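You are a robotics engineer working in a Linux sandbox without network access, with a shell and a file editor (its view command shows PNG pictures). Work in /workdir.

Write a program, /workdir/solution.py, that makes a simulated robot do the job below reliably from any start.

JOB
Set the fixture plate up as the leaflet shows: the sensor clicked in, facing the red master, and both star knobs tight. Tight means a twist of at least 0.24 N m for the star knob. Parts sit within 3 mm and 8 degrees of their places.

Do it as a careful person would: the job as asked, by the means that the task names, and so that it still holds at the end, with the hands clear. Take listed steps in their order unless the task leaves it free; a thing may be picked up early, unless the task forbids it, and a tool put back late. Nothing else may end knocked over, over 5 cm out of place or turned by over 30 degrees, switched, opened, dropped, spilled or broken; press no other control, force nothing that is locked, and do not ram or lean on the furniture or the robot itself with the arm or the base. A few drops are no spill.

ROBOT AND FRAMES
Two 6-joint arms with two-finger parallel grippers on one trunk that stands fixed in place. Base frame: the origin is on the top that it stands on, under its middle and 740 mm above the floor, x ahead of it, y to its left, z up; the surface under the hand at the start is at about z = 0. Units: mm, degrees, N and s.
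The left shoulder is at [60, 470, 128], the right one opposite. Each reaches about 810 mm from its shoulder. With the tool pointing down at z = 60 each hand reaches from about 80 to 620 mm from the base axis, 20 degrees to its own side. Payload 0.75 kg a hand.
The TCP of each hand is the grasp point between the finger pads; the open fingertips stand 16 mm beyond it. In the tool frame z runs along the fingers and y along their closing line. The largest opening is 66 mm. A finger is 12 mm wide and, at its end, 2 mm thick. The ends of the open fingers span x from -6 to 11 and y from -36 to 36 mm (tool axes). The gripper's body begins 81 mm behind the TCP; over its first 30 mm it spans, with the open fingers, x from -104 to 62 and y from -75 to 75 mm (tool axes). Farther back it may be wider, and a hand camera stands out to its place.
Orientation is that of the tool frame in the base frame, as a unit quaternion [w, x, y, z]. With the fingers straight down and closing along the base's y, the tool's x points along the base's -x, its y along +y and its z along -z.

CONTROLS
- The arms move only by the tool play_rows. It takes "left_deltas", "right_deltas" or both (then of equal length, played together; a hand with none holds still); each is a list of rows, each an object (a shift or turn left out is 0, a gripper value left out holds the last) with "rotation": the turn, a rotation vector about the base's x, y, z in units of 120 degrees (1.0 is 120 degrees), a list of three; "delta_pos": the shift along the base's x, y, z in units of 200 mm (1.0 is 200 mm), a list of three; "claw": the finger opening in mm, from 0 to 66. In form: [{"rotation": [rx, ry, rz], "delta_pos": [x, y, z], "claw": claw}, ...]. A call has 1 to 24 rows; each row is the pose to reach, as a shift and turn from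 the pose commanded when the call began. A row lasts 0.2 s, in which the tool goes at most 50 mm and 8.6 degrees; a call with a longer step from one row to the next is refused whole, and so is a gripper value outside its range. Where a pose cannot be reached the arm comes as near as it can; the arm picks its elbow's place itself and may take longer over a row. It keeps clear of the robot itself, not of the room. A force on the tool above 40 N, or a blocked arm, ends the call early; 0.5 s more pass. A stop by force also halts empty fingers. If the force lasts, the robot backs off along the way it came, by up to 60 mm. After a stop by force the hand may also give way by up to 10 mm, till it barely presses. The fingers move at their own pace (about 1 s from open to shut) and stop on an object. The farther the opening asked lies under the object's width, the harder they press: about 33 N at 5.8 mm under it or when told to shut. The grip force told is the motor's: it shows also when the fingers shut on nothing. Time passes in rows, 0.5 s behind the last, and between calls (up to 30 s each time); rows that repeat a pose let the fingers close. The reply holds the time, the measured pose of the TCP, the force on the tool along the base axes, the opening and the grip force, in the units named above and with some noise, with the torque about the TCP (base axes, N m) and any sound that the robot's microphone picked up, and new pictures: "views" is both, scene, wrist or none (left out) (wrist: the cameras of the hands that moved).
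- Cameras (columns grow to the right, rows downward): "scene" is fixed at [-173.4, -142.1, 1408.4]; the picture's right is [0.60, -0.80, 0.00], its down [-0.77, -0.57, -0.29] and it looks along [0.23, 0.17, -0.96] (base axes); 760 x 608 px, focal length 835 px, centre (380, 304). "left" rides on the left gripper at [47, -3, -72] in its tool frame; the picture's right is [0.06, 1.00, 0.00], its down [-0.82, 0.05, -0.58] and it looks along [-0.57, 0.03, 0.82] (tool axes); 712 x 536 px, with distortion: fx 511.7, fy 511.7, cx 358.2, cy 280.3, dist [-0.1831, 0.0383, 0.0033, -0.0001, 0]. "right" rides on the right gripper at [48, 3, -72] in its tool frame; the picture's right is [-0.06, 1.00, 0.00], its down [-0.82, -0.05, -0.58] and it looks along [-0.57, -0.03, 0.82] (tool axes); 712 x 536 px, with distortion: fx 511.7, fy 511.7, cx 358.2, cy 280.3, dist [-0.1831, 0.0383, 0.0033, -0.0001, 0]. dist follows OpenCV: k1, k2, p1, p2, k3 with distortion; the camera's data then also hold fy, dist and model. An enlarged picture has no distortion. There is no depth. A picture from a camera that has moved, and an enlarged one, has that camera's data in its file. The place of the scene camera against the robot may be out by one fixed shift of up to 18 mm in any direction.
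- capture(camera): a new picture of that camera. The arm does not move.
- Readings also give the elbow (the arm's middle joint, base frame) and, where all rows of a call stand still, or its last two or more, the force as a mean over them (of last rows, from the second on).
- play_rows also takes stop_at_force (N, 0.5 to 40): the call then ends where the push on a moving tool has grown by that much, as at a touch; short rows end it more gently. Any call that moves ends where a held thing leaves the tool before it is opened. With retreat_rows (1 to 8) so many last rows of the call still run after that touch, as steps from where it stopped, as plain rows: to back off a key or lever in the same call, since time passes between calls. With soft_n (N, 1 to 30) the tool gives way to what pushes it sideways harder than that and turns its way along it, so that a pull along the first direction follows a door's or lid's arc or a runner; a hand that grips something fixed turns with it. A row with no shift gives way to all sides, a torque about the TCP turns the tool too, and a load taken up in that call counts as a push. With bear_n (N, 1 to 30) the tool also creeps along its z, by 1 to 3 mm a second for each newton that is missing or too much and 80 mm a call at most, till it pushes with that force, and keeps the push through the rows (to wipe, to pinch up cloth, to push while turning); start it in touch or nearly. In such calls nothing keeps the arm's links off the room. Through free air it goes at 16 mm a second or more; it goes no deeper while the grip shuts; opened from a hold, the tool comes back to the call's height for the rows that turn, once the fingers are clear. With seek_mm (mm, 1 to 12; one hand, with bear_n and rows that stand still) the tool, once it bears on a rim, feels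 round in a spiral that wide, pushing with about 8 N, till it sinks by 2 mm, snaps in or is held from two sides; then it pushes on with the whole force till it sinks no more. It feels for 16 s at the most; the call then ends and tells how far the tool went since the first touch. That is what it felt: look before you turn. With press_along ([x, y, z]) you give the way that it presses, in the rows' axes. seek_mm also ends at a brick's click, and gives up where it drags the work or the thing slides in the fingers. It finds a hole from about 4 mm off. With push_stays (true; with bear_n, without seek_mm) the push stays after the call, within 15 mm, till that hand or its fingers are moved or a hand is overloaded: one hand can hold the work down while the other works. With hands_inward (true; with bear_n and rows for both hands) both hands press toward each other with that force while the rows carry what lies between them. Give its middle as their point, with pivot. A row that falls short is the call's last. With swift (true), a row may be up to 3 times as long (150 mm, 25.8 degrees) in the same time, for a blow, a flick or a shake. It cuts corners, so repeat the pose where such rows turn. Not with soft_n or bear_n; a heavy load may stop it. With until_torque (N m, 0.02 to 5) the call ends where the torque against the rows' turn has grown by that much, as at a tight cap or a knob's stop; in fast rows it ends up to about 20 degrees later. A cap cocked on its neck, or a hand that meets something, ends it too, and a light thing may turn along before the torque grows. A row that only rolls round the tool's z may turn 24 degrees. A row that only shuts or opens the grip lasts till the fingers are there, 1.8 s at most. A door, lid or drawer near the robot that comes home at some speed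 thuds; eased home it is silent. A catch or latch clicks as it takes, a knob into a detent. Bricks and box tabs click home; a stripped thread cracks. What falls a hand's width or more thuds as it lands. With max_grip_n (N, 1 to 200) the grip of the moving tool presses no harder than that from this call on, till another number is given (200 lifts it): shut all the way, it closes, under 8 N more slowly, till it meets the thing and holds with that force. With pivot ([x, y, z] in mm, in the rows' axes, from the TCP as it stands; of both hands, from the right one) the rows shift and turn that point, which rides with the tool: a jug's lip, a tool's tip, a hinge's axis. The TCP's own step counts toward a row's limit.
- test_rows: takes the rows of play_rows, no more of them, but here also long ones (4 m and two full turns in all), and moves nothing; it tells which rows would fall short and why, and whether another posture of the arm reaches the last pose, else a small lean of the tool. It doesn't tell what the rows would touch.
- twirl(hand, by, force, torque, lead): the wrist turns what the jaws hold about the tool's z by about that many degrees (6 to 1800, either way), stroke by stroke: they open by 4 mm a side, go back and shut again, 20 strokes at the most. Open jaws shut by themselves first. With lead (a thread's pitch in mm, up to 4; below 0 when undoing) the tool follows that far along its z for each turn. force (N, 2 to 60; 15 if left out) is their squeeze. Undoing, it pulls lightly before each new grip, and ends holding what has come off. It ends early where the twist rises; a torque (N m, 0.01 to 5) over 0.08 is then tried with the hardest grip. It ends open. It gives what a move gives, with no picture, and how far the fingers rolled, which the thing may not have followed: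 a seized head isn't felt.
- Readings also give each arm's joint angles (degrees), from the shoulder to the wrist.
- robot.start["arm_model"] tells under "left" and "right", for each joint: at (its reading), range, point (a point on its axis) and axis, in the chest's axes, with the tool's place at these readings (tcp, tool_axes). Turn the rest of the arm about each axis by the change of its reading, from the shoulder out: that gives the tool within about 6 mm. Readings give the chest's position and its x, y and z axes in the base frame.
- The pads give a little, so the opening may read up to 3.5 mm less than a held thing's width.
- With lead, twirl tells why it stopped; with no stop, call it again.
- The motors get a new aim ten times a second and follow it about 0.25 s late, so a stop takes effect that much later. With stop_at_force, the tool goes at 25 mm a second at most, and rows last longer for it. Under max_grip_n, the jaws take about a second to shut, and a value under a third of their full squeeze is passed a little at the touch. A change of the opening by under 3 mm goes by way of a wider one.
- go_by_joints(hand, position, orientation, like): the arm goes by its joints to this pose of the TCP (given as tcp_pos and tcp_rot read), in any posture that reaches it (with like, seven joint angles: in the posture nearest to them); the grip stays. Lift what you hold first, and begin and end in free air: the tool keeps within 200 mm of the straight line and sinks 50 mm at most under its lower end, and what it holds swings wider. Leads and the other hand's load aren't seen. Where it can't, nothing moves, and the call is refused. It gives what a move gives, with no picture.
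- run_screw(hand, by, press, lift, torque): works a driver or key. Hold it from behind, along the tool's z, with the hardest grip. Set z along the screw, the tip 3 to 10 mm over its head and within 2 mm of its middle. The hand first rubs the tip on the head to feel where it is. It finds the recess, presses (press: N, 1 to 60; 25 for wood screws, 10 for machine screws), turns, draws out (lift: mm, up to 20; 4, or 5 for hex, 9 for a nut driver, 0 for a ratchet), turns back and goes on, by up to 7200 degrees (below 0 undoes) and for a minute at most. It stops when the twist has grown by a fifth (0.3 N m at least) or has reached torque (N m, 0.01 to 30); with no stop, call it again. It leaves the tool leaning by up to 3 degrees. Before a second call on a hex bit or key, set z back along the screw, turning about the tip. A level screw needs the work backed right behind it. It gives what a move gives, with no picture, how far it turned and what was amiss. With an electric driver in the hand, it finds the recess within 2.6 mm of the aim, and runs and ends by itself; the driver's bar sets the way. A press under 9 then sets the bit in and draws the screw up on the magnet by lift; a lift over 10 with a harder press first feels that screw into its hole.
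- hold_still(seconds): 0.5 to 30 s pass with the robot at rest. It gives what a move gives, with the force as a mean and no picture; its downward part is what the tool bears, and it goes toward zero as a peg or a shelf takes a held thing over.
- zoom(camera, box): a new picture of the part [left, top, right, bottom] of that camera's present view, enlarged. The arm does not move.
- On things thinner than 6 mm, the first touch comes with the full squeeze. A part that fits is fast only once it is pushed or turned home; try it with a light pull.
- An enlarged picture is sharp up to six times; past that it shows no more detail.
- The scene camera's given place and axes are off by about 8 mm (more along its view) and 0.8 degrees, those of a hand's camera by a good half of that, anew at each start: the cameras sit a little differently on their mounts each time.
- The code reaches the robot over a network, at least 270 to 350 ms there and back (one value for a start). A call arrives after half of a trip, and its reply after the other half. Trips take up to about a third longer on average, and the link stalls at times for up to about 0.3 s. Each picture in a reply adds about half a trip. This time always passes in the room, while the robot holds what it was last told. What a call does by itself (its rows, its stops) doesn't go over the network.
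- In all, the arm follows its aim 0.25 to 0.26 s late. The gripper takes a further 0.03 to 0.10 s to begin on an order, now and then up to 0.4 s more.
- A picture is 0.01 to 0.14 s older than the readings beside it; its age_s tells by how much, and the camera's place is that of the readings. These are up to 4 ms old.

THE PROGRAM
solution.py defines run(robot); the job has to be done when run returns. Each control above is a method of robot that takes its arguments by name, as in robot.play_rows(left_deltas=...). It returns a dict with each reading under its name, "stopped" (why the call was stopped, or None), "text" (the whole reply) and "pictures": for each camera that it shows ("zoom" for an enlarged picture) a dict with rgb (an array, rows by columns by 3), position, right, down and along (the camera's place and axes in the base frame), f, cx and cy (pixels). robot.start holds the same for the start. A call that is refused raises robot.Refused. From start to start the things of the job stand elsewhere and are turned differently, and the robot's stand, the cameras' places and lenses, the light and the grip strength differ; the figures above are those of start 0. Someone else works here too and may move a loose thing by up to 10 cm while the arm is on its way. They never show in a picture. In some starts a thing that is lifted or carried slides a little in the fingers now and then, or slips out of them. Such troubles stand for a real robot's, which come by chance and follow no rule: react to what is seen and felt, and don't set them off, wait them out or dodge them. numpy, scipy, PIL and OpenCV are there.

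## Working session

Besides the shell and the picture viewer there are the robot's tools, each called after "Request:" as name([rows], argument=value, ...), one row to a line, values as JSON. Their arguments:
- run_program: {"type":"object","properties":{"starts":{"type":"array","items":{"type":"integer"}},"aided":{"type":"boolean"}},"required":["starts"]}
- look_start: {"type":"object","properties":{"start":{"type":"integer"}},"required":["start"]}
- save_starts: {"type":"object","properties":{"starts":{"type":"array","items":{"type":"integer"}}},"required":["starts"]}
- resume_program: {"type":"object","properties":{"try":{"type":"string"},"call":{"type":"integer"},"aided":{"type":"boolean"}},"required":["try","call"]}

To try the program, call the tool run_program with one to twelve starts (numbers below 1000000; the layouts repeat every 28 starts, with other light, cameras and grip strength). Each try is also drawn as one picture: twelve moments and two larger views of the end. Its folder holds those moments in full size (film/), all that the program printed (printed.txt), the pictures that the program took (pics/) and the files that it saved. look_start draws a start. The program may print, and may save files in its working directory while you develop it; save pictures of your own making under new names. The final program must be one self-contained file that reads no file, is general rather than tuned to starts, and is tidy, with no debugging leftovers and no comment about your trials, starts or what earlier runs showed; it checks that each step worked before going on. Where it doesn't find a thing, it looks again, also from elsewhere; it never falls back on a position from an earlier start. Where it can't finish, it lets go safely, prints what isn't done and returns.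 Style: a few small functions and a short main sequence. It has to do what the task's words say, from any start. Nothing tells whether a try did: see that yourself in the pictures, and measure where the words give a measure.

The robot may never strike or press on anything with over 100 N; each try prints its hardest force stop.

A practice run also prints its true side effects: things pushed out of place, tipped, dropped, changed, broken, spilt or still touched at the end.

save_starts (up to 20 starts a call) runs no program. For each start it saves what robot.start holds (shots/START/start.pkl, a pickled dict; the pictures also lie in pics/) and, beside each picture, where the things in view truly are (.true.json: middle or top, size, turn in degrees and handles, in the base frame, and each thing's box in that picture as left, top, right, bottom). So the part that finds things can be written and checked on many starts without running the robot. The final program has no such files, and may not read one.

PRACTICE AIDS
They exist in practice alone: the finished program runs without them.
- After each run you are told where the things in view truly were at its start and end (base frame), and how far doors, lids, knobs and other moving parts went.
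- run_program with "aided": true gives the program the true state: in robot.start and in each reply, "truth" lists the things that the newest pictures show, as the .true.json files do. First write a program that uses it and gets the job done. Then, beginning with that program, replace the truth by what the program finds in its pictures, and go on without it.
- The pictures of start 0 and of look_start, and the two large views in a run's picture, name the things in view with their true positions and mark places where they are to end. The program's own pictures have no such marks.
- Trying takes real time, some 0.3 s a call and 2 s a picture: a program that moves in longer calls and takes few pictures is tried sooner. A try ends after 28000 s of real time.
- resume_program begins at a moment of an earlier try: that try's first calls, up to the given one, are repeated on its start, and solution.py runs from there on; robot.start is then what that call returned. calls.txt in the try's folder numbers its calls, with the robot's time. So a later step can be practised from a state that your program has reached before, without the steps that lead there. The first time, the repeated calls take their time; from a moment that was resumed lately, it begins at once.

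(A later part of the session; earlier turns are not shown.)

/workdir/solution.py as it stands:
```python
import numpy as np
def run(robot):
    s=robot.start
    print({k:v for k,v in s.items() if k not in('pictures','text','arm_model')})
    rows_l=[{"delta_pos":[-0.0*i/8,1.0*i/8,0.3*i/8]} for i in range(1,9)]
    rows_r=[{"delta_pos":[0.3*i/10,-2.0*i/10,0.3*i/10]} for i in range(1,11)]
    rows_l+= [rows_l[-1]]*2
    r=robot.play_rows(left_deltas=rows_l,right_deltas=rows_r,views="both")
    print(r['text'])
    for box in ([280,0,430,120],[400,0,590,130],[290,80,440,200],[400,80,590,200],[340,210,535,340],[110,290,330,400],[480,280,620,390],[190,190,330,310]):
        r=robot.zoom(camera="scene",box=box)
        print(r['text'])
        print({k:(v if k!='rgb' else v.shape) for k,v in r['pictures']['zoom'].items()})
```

```bash
cd /workdir; mkdir -p dev tmp; cat > dev/mont.py <<'EOF'
import sys,cv2,numpy as np
def mont(ims,cols,out,scale=1.0,labels=None):
    ims=[cv2.resize(i,None,fx=scale,fy=scale,interpolation=cv2.INTER_AREA if scale<1 else cv2.INTER_CUBIC) for i in ims]
    h=max(i.shape[0] for i in ims);w=max(i.shape[1] for i in ims)
    rows=(len(ims)+cols-1)//cols
    M=np.zeros((rows*h,cols*w,3),np.uint8)
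    for k,i in enumerate(ims):
        M[k//cols*h:k//cols*h+i.shape[0],k%cols*w:k%cols*w+i.shape[1]]=i
        if labels: cv2.putText(M,str(labels[k]),(k%cols*w+4,k//cols*h+16),0,0.5,(0,255,255),1,cv2.LINE_AA)
    cv2.imwrite(out,M)
if __name__=='__main__':
    out,cols,scale=sys.argv[1],int(sys.argv[2]),float(sys.argv[3])
    fs=sys.argv[4:]
    mont([cv2.imread(f) for f in fs],cols,out,scale,[f.replace('runs/','').replace('pics/','')[-28:] for f in fs])
EOF
python3 dev/mont.py tmp/a.png 3 0.85 shots/{2,3,4,5,6,7}/pics/000_scene.png
python3 dev/mont.py tmp/b.png 4 0.62 shots/{8,9,10,11,12,13,14,15,16,17,18,19}/pics/000_scene.png
```

```text
(no output)
```

View /workdir/tmp/a.png

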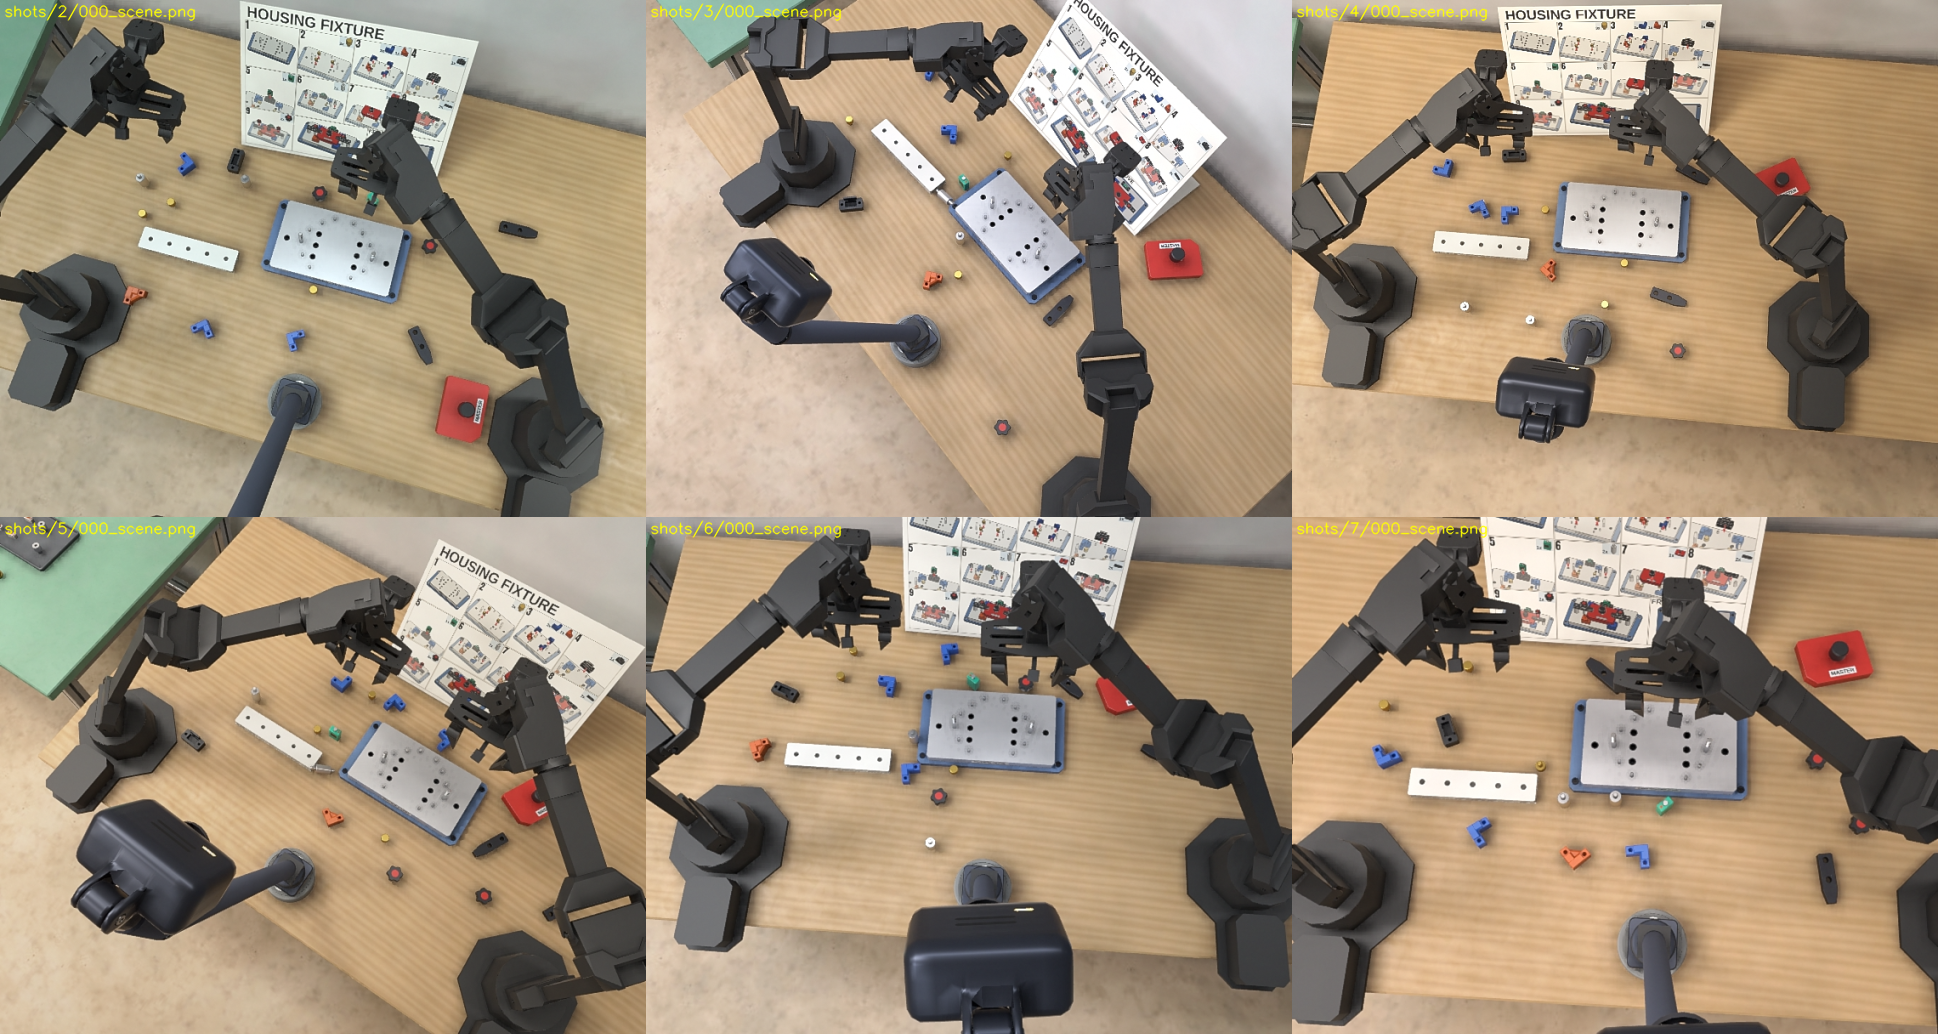

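View /workdir/tmp/b.png

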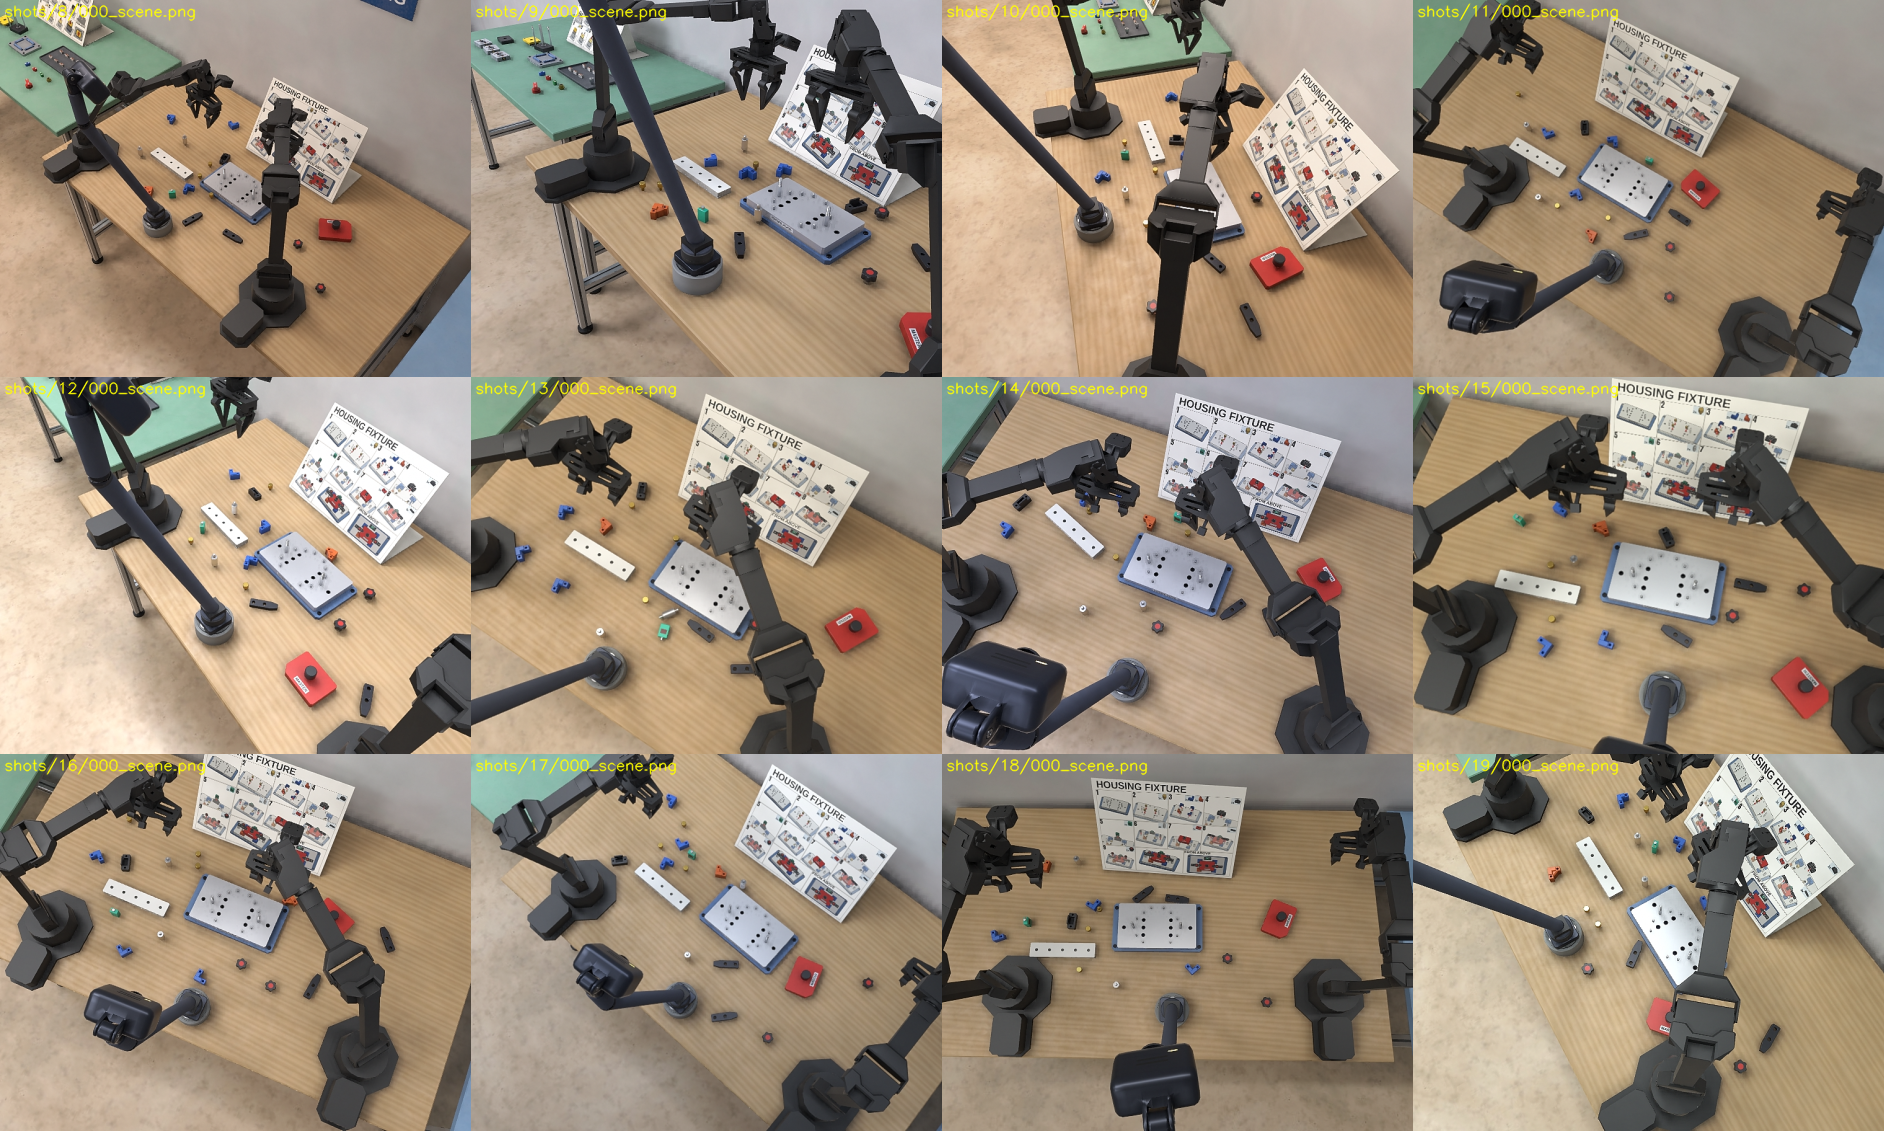

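```bash
cd /workdir; cat > dev/tab.py <<'EOF'
import json,pickle,numpy as np,collections
allp=collections.defaultdict(list)
for s in range(20):
    th={}
    for ss in (s,s+28):
      for c in('scene','left','right'):
        for t in json.load(open(f'shots/{ss}/pics/000_{c}.true.json'))['things']:
            if ss==s: th[(t['name'],tuple(t['centre']))]=t
    d=pickle.load(open(f'shots/{s}/start.pkl','rb'))
    d2=pickle.load(open(f'shots/{s+28}/start.pkl','rb'))
    print(s,len(th),'cam',d['pictures']['scene']['position'],d2['pictures']['scene']['position'],d['pictures']['scene']['f'],'f',d['pictures']['left']['f'],d2['pictures']['left']['f'],'sh',d['arm_model']['left']['point'][1],d['arm_model']['right']['point'][1],d['chest position'],[ (t['name'],t['centre'],t['size'],t['yaw'],t['tilt']) for t in th.values() if t['tilt']])
    for t in th.values(): allp[t['name']].append(t['centre'])
for k,v in allp.items():
    v=np.array(v);print(k,len(v),v.min(0),v.max(0))
for s in (0,28):
    print([(t['name'][:6],t['centre'][:2],t['yaw']) for t in json.load(open(f'shots/{s}/pics/000_scene.true.json'))['things']])
for s in (1,29,2):
    d=pickle.load(open(f'shots/{s}/start.pkl','rb'))
    for h in('left','right'):
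        p=d['pictures'][h]
        from scipy.spatial.transform import Rotation as R
        q=d[h+'_tcp_rot'];Rm=R.from_quat([*q[1:],q[0]]).as_matrix()
        print(s,h,Rm.T@(p['position']-d[h+'_tcp_pos']),Rm.T@p['along'],Rm.T@p['right'],p['f'],p['cx'],p['cy'],p['dist'])
EOF
python3 dev/tab.py
```

```text
0 16 cam [-173.4 -142.1 1408.4] [  31.9   47.  1111.6] 835.2 f 511.7 511.7 sh [60.0, 470.0, 0.0] [60.0, -470.0, 0.0] [-0.0, -0.0, 127.9] []
1 16 cam [-110.5   24.  1105.4] [  13.2  -43.1 1141.4] 737.4 f 511.7 511.7 sh [60.0, 470.0, 0.0] [60.0, -470.0, 0.0] [0.0, 0.2, 128.2] []
2 16 cam [  13.3  -41.3 1095.5] [-499.5 -803.2 1457.9] 649.0 f 511.7 511.7 sh [60.0, 470.0, 0.0] [60.0, -470.0, 0.0] [0.1, 0.1, 128.1] []
3 16 cam [-103.7 -289.  1411.7] [  -8.4  -30.7 1121.9] 835.2 f 511.7 511.7 sh [60.0, 470.0, 0.0] [60.0, -470.0, 0.0] [-0.1, 0.0, 128.3] [('heel post', [242.0, 211.0, 12.0], [18.0, 18.0, 54.0], 7.0, 78)]
4 16 cam [-138.8  -86.6 1459.1] [-316.7  564.3  759.6] 835.2 f 511.7 511.7 sh [60.0, 470.0, 0.0] [60.0, -470.0, 0.0] [0.1, 0.1, 128.1] []
5 16 cam [-118.5 -150.8 1087.6] [ -39.2 -292.8 1086.7] 646.2 f 511.7 511.7 sh [60.0, 470.0, 0.0] [60.0, -470.0, 0.0] [0.1, 0.1, 128.0] [('heel post', [222.0, 71.0, 13.0], [18.0, 18.0, 54.0], 50.0, 71)]
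6 16 cam [-133.4   29.6 1075.5] [-141.6  -47.  1067.7] 686.8 f 511.7 511.7 sh [60.0, 470.0, 0.0] [60.0, -470.0, 0.0] [-0.0, 0.1, 128.0] []
7 16 cam [ -55.6   43.2 1081.8] [-131.    55.4 1052.2] 835.2 f 511.7 511.7 sh [60.0, 470.0, 0.0] [60.0, -470.0, 0.0] [0.1, 0.0, 128.1] [('rest pin', [268.0, 187.0, 12.0], [16.0, 16.0, 24.0], 15.0, 180)]
8 16 cam [-613.3 -974.4 1421.1] [ -17.4 -232.4 1132.5] 835.2 f 511.7 511.7 sh [60.0, 470.0, 0.0] [60.0, -470.0, 0.0] [0.0, -0.0, 128.0] []
9 16 cam [-419.4 -592.3  689.8] [-145.4   -8.5 1087.5] 788.0 f 511.7 511.7 sh [60.0, 470.0, 0.0] [60.0, -470.0, 0.0] [0.2, -0.0, 128.1] []
10 16 cam [  31.4 -604.8  828.3] [ -83.7  290.9 1429.2] 587.9 f 511.7 511.7 sh [60.0, 470.0, 0.0] [60.0, -470.0, 0.0] [-0.1, 0.1, 128.0] []
11 16 cam [ -44.4 -155.5 1173.2] [ -34.7 -302.6 1129.8] 618.5 f 511.7 511.7 sh [60.0, 470.0, 0.0] [60.0, -470.0, 0.0] [-0.3, 0.2, 128.1] []
12 16 cam [-256.  -459.9  922.9] [  14.7  -57.4 1150.8] 660.8 f 511.7 511.7 sh [60.0, 470.0, 0.0] [60.0, -470.0, 0.0] [0.1, -0.0, 128.1] []
13 16 cam [   9.7 -265.9 1114.8] [-103.7   93.  1086.9] 724.7 f 511.7 511.7 sh [60.0, 470.0, 0.0] [60.0, -470.0, 0.0] [-0.1, -0.0, 128.0] [('heel post', [197.0, -52.0, 9.0], [18.0, 18.0, 54.0], -124.0, 90), ('part sensor', [149.0, -67.0, 7.0], [24.0, 13.0, 41.0], 108.0, 90), ('star knob', [287.0, -251.0, 13.0], [32.0, 28.0, 25.0], -44.0, 3)]
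14 16 cam [-120.  -168.7 1128.9] [-154.6  129.9 1135.1] 729.5 f 511.7 511.7 sh [60.0, 470.0, 0.0] [60.0, -470.0, 0.0] [0.1, 0.0, 128.0] [('rest pin', [392.0, 299.0, 12.0], [16.0, 16.0, 24.0], -129.0, 180)]
15 16 cam [ -75.1    4.9 1046.5] [ -85.2  175.7 1033.1] 729.7 f 511.7 511.7 sh [60.0, 470.0, 0.0] [60.0, -470.0, 0.0] [0.1, -0.0, 127.9] []
16 16 cam [-169.3 -194.8 1448.7] [  41.9  -47.6 1156. ] 835.2 f 511.7 511.7 sh [60.0, 470.0, 0.0] [60.0, -470.0, 0.0] [0.2, -0.0, 127.9] []
17 16 cam [-186.8 -264.1 1496.8] [-122.7 -239.4 1147.7] 835.2 f 511.7 511.7 sh [60.0, 470.0, 0.0] [60.0, -470.0, 0.0] [0.1, -0.1, 128.1] []
18 16 cam [ -57.2  -27.3 1167.3] [ -48.2 -263.9 1120.5] 618.5 f 511.7 511.7 sh [60.0, 470.0, 0.0] [60.0, -470.0, 0.0] [-0.2, 0.0, 127.9] [('rest pin', [316.0, 236.0, 12.0], [16.0, 16.0, 24.0], -44.0, 180)]
19 16 cam [   1.2 -415.3 1057.1] [ -36.8   37.3 1097.6] 668.5 f 511.7 511.7 sh [60.0, 470.0, 0.0] [60.0, -470.0, 0.0] [0.0, 0.2, 127.8] []
rest pin 59 [  76. -116.   12.] [458. 586.  12.]
heel post 40 [ 29. -52.   9.] [488. 476.  27.]
orange corner locator 20 [  52. -133.   12.] [460. 439.  12.]
blue corner locator 60 [  46. -108.   12.] [559. 545.  12.]
sensor holder 20 [ 76. -52.  14.] [450. 493.  14.]
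setting master 20 [  68. -465.   26.] [ 523. -116.   26.]
clamp strap 39 [  52. -496.    6.] [445.  98.   6.]
part sensor 20 [124. -67.   7.] [469. 457.  21.]
star knob 38 [  -5. -563.   13.] [480.  91.  13.]
pin rack 2 [241. 309.   9.] [320. 339.   9.]
leaflet 2 [548.  -3. 133.] [551.  30. 133.]
[('rest p', [171.0, 34.0], 150.0), ('rest p', [300.0, 328.0], -37.0), ('rest p', [421.0, 122.0], 123.0), ('heel p', [144.0, 332.0], -8.0), ('heel p', [217.0, 62.0], 45.0), ('orange', [365.0, 232.0], -130.0), ('blue c', [437.0, -42.0], -150.0), ('blue c', [403.0, 315.0], 99.0), ('blue c', [470.0, 85.0], -4.0), ('sensor', [219.0, 493.0], 94.0), ('settin', [224.0, -361.0], 18.0), ('clamp ', [197.0, -159.0], -86.0), ('clamp ', [92.0, -111.0], -46.0), ('part s', [252.0, 429.0], -165.0), ('star k', [267.0, -183.0], 6.0), ('star k', [480.0, -255.0], 180.0)]
[('rest p', [171.0, 34.0], 150.0), ('rest p', [300.0, 328.0], -37.0), ('rest p', [421.0, 122.0], 123.0), ('heel p', [144.0, 332.0], -8.0), ('heel p', [217.0, 62.0], 45.0), ('orange', [365.0, 232.0], -130.0), ('blue c', [437.0, -42.0], -150.0), ('blue c', [403.0, 315.0], 99.0), ('blue c', [470.0, 85.0], -4.0), ('sensor', [219.0, 493.0], 94.0), ('clamp ', [197.0, -159.0], -86.0), ('clamp ', [92.0, -111.0], -46.0), ('part s', [252.0, 429.0], -165.0), ('star k', [267.0, -183.0], 6.0), ('star k', [480.0, -255.0], 180.0), ('pin ra', [230.0, 290.0], -90.0)]
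1 left [ 47.15110268  -3.06653907 -71.77262608] [-0.57469437  0.03607063  0.81765219] [ 0.06077274  0.99813162 -0.00131301] 511.7 358.2 280.3 [-1.831e-01  3.830e-02  3.300e-03 -1.000e-04  0.000e+00]
1 right [ 46.69848151   3.61179517 -71.98337836] [-0.57417369 -0.03547415  0.81796238] [-6.12557829e-02  9.98130064e-01  3.38540702e-04] 511.7 358.2 280.3 [-1.831e-01  3.830e-02  3.300e-03 -1.000e-04  0.000e+00]
29 left [ 47.60910369  -2.77841348 -71.97210338] [-0.57425141  0.03409223  0.81803949] [6.07560948e-02 9.98153551e-01 9.62455328e-04] 511.7 358.2 280.3 [-1.831e-01  3.830e-02  3.300e-03 -1.000e-04  0.000e+00]
29 right [ 47.05470015   3.37071757 -71.97807622] [-0.57342954 -0.03503469  0.81848482] [-6.01527709e-02  9.98167611e-01  6.67015641e-04] 511.7 358.2 280.3 [-1.831e-01  3.830e-02  3.300e-03 -1.000e-04  0.000e+00]
2 left [ 47.2691916   -3.12053893 -72.16526701] [-0.57375844  0.0342277   0.81827416] [6.00473639e-02 9.98231576e-01 4.06010487e-04] 511.7 358.2 280.3 [-1.831e-01  3.830e-02  3.300e-03 -1.000e-04  0.000e+00]
2 right [ 46.86713767   2.67224052 -72.27053713] [-0.57291552 -0.03328642  0.81887284] [-5.91443873e-02  9.98260876e-01 -8.33603681e-04] 511.7 358.2 280.3 [-1.831e-01  3.830e-02  3.300e-03 -1.000e-04  0.000e+00]
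```

```bash
cd /workdir; python3 - <<'EOF'
import json,glob,collections
seen=collections.defaultdict(list)
for f in sorted(glob.glob('shots/*/pics/*.true.json')):
    for t in json.load(open(f))['things']:
        seen[t['name']].append((f,t))
for k,v in seen.items():
    print(k,len(v),v[0])
for k in('pin rack','leaflet'):
    for f,t in seen[k]: print(f,t['centre'],t['yaw'],t['size'])
print(open('shots/0/pics/000_right.true.json').read())
EOF
```

```text
rest pin 354 ('shots/0/pics/000_left.true.json', {'name': 'rest pin', 'centre': [171.0, 34.0, 12.0], 'size': [16.0, 16.0, 24.0], 'yaw': 150.0, 'tilt': 0, 'foot_top_z': [0.0, 24.0]})
heel post 240 ('shots/0/pics/000_left.true.json', {'name': 'heel post', 'centre': [144.0, 332.0, 27.0], 'size': [18.0, 18.0, 54.0], 'yaw': -8.0, 'tilt': 0, 'foot_top_z': [0.0, 54.0]})
orange corner locator 120 ('shots/0/pics/000_left.true.json', {'name': 'orange corner locator', 'centre': [365.0, 232.0, 12.0], 'size': [34.0, 34.0, 24.0], 'yaw': -130.0, 'tilt': 0, 'foot_top_z': [0.0, 24.0], 'box': [236, -25, 306, 70]})
blue corner locator 360 ('shots/0/pics/000_left.true.json', {'name': 'blue corner locator', 'centre': [437.0, -42.0, 12.0], 'size': [34.0, 34.0, 24.0], 'yaw': -150.0, 'tilt': 0, 'foot_top_z': [0.0, 24.0]})
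sensor holder 120 ('shots/0/pics/000_left.true.json', {'name': 'sensor holder', 'centre': [219.0, 493.0, 14.0], 'size': [50.0, 24.0, 27.0], 'yaw': 94.0, 'tilt': 0, 'foot_top_z': [0.0, 27.0]})
setting master 117 ('shots/0/pics/000_left.true.json', {'name': 'setting master', 'centre': [224.0, -361.0, 26.0], 'size': [110.0, 80.0, 52.0], 'yaw': 18.0, 'tilt': 0, 'foot_top_z': [0.0, 52.0]})
clamp strap 231 ('shots/0/pics/000_left.true.json', {'name': 'clamp strap', 'centre': [197.0, -159.0, 6.0], 'size': [76.0, 22.0, 12.0], 'yaw': -86.0, 'tilt': 0, 'foot_top_z': [0.0, 12.0]})
part sensor 117 ('shots/0/pics/000_left.true.json', {'name': 'part sensor', 'centre': [252.0, 429.0, 21.0], 'size': [24.0, 13.0, 41.0], 'yaw': -165.0, 'tilt': 0, 'foot_top_z': [0.0, 41.0]})
star knob 231 ('shots/0/pics/000_left.true.json', {'name': 'star knob', 'centre': [267.0, -183.0, 13.0], 'size': [32.0, 28.0, 25.0], 'yaw': 6.0, 'tilt': 0, 'foot_top_z': [0.0, 25.0]})
pin rack 21 ('shots/14/pics/000_left.true.json', {'name': 'pin rack', 'centre': [320.0, 309.0, 9.0], 'size': [200.0, 44.0, 17.0], 'yaw': -111.0, 'tilt': 0, 'foot_top_z': [0.0, 17.0], 'box': [409, -31, 697, 175]})
leaflet 9 ('shots/15/pics/000_left.true.json', {'name': 'leaflet', 'centre': [551.0, 30.0, 133.0], 'size': [420.0, 193.0, 265.0], 'yaw': -89.0, 'tilt': 0, 'foot_top_z': [0.0, 265.0], 'box': [-37, 248, 383, 597]})
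shots/14/pics/000_left.true.json [320.0, 309.0, 9.0] -111.0 [200.0, 44.0, 17.0]
shots/14/pics/000_right.true.json [320.0, 309.0, 9.0] -111.0 [200.0, 44.0, 17.0]
shots/14/pics/000_scene.true.json [320.0, 309.0, 9.0] -111.0 [200.0, 44.0, 17.0]
shots/28/pics/000_left.true.json [230.0, 290.0, 9.0] -90.0 [200.0, 44.0, 17.0]
shots/28/pics/000_right.true.json [230.0, 290.0, 9.0] -90.0 [200.0, 44.0, 17.0]
shots/28/pics/000_scene.true.json [230.0, 290.0, 9.0] -90.0 [200.0, 44.0, 17.0]
shots/3/pics/000_left.true.json [241.0, 339.0, 9.0] -87.0 [200.0, 44.0, 17.0]
shots/3/pics/000_right.true.json [241.0, 339.0, 9.0] -87.0 [200.0, 44.0, 17.0]
shots/3/pics/000_scene.true.json [241.0, 339.0, 9.0] -87.0 [200.0, 44.0, 17.0]
shots/33/pics/000_left.true.json [230.0, 190.0, 9.0] -90.0 [200.0, 44.0, 17.0]
shots/33/pics/000_right.true.json [230.0, 190.0, 9.0] -90.0 [200.0, 44.0, 17.0]
shots/33/pics/000_scene.true.json [230.0, 190.0, 9.0] -90.0 [200.0, 44.0, 17.0]
shots/36/pics/000_left.true.json [230.0, 190.0, 9.0] -90.0 [200.0, 44.0, 17.0]
shots/36/pics/000_right.true.json [230.0, 190.0, 9.0] -90.0 [200.0, 44.0, 17.0]
shots/36/pics/000_scene.true.json [230.0, 190.0, 9.0] -90.0 [200.0, 44.0, 17.0]
shots/38/pics/000_left.true.json [230.0, 290.0, 9.0] -90.0 [200.0, 44.0, 17.0]
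shots/38/pics/000_right.true.json [230.0, 290.0, 9.0] -90.0 [200.0, 44.0, 17.0]
shots/38/pics/000_scene.true.json [230.0, 290.0, 9.0] -90.0 [200.0, 44.0, 17.0]
shots/44/pics/000_left.true.json [230.0, 290.0, 9.0] -90.0 [200.0, 44.0, 17.0]
shots/44/pics/000_right.true.json [230.0, 290.0, 9.0] -90.0 [200.0, 44.0, 17.0]
shots/44/pics/000_scene.true.json [230.0, 290.0, 9.0] -90.0 [200.0, 44.0, 17.0]
shots/15/pics/000_left.true.json [551.0, 30.0, 133.0] -89.0 [420.0, 193.0, 265.0]
shots/15/pics/000_right.true.json [551.0, 30.0, 133.0] -89.0 [420.0, 193.0, 265.0]
shots/15/pics/000_scene.true.json [551.0, 30.0, 133.0] -89.0 [420.0, 193.0, 265.0]
shots/32/pics/000_left.true.json [548.0, -3.0, 133.0] -85.0 [420.0, 193.0, 265.0]
shots/32/pics/000_right.true.json [548.0, -3.0, 133.0] -85.0 [420.0, 193.0, 265.0]
shots/32/pics/000_scene.true.json [548.0, -3.0, 133.0] -85.0 [420.0, 193.0, 265.0]
shots/4/pics/000_left.true.json [548.0, -3.0, 133.0] -85.0 [420.0, 193.0, 265.0]
shots/4/pics/000_right.true.json [548.0, -3.0, 133.0] -85.0 [420.0, 193.0, 265.0]
shots/4/pics/000_scene.true.json [548.0, -3.0, 133.0] -85.0 [420.0, 193.0, 265.0]
{"time_s": 0.0, "things": [{"name": "rest pin", "centre": [171.0, 34.0, 12.0], "size": [16.0, 16.0, 24.0], "yaw": 150.0, "tilt": 0, "foot_top_z": [0.0, 24.0]}, {"name": "rest pin", "centre": [300.0, 328.0, 12.0], "size": [16.0, 16.0, 24.0], "yaw": -37.0, "tilt": 0, "foot_top_z": [0.0, 24.0]}, {"name": "rest pin", "centre": [421.0, 122.0, 12.0], "size": [16.0, 16.0, 24.0], "yaw": 123.0, "tilt": 0, "foot_top_z": [0.0, 24.0], "box": [648, 155, 681, 180]}, {"name": "heel post", "centre": [144.0, 332.0, 27.0], "size": [18.0, 18.0, 54.0], "yaw": -8.0, "tilt": 0, "foot_top_z": [0.0, 54.0]}, {"name": "heel post", "centre": [217.0, 62.0, 27.0], "size": [18.0, 18.0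, 54.0], "yaw": 45.0, "tilt": 0, "foot_top_z": [0.0, 54.0]}, {"name": "orange corner locator", "centre": [365.0, 232.0, 12.0], "size": [34.0, 34.0, 24.0], "yaw": -130.0, "tilt": 0, "foot_top_z": [0.0, 24.0]}, {"name": "blue corner locator", "centre": [437.0, -42.0, 12.0], "size": [34.0, 34.0, 24.0], "yaw": -150.0, "tilt": 0, "foot_top_z": [0.0, 24.0], "box": [392, 140, 451, 220]}, {"name": "blue corner locator", "centre": [403.0, 315.0, 12.0], "size": [34.0, 34.0, 24.0], "yaw": 99.0, "tilt": 0, "foot_top_z": [0.0, 24.0]}, {"name": "blue corner locator", "centre": [470.0, 85.0, 12.0], "size": [34.0, 34.0, 24.0], "yaw": -4.0, "tilt": 0, "foot_top_z": [0.0, 24.0], "box": [558, 226, 577, 257]}, {"name": "sensor holder", "centre": [219.0, 493.0, 14.0], "size": [50.0, 24.0, 27.0], "yaw": 94.0, "tilt": 0, "foot_top_z": [0.0, 27.0]}, {"name": "setting master", "centre": [224.0, -361.0, 26.0], "size": [110.0, 80.0, 52.0], "yaw": 18.0, "tilt": 0, "foot_top_z": [0.0, 52.0]}, {"name": "clamp strap", "centre": [197.0, -159.0, 6.0], "size": [76.0, 22.0, 12.0], "yaw": -86.0, "tilt": 0, "foot_top_z": [0.0, 12.0]}, {"name": "clamp strap", "centre": [92.0, -111.0, 6.0], "size": [76.0, 22.0, 12.0], "yaw": -46.0, "tilt": 0, "foot_top_z": [0.0, 12.0]}, {"name": "part sensor", "centre": [252.0, 429.0, 21.0], "size": [24.0, 13.0, 41.0], "yaw": -165.0, "tilt": 0, "foot_top_z": [0.0, 41.0]}, {"name": "star knob", "centre": [267.0, -183.0, 13.0], "size": [32.0, 28.0, 25.0], "yaw": 6.0, "tilt": 0, "foot_top_z": [0.0, 25.0]}, {"name": "star knob", "centre": [480.0, -255.0, 13.0], "size": [32.0, 28.0, 25.0], "yaw": 180.0, "tilt": 0, "foot_top_z": [0.0, 25.0]}]}
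```

```bash
cd /workdir; cat > dev/base0.py <<'EOF'
import numpy as np, pickle, time
from scipy.spatial.transform import Rotation as Rot
DOWN=np.diag([-1.,1,-1])
def Rz(d): return Rot.from_euler('z',d,degrees=True).as_matrix()
def Ry(d): return Rot.from_euler('y',d,degrees=True).as_matrix()
def Rx(d): return Rot.from_euler('x',d,degrees=True).as_matrix()
LOG=[]
class Arm:
    def __init__(s,robot,name):
        s.robot=robot;s.name=name;s.take(robot.start);s.cp=s.p.copy();s.cR=s.R.copy()
    def take(s,r):
        s.r=r;s.p=np.array(r[s.name+'_tcp_pos']);q=r[s.name+'_tcp_rot'];s.R=Rot.from_quat([*q[1:],q[0]]).as_matrix()
    def go(s,p,R=None,claw=None,step=40,hold=0,**kw):
        R=s.cR if R is None else R
        d=np.array(p,float)-s.cp;w=Rot.from_matrix(R@s.cR.T).as_rotvec(degrees=True)
        n=int(max(1,np.ceil(np.linalg.norm(d)/step),np.ceil(np.linalg.norm(w)/8)))
        if n+hold>24:
            s.go(s.cp+d/2,Rot.from_rotvec(w/2,degrees=True).as_matrix()@s.cR,claw,step)
            return s.go(p,R,claw,step,hold,**kw)
        rows=[{'delta_pos':list(d*min(i,n)/n/200),'rotation':list(w*min(i,n)/n/120)} for i in range(1,n+1+hold)]
        if claw is not None:
            for r in rows:r['claw']=claw
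        r=s.robot.play_rows(**{s.name+'_deltas':rows},**kw)
        s.take(r);s.cp=np.array(p,float);s.cR=R
        e=Rot.from_matrix(s.R@R.T).as_rotvec(degrees=True)
        print(s.name,'t',r['clock'],'cmd',np.round(p,1),'err',np.round(s.p-s.cp,1),np.round(e,2),'F',r[s.name+'_contact_force'],'w',r[s.name+'_width'],r[s.name+'_grasp_force'],r['stopped'] or '')
        return r
    def shot(s,tag=None,box=None):
        r=s.robot.capture(camera=s.name) if box is None else s.robot.zoom(camera=s.name,box=box)
        LOG.append((tag,s.name,r));return r
def proj(pic,P):
    d=np.array(P,float)-pic['position'];z=d@pic['along']
    return np.array([d@pic['right']/z*pic['f']+pic['cx'],d@pic['down']/z*pic['f']+pic['cy']])
def save(name='log.pkl'):
    pickle.dump(LOG,open(name,'wb'))
EOF
cat dev/base0.py > solution.py; cat >> solution.py <<'EOF'
def run(robot):
    L,R=Arm(robot,'left'),Arm(robot,'right')
    L.go([300,700,300],Rz(40)@DOWN); R.go([300,-700,300],Rz(-40)@DOWN)
    r=robot.capture(camera='scene');LOG.append(('scene','scene',r))
    pic=r['pictures']['scene']
    for P,h in(([560,60,170],130),([310,-40,20],150),([530,-120,90],130)):
        c=proj(pic,P);k=h*pic['f']/((np.array(P)-pic['position'])@pic['along'])
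        box=[int(max(0,c[0]-k*1.25)),int(max(0,c[1]-k)),int(min(760,c[0]+k*1.25)),int(min(608,c[1]+k))]
        LOG.append(('z','scene',robot.zoom(camera='scene',box=box)))
    save()
EOF
```

```text
(no output)
```

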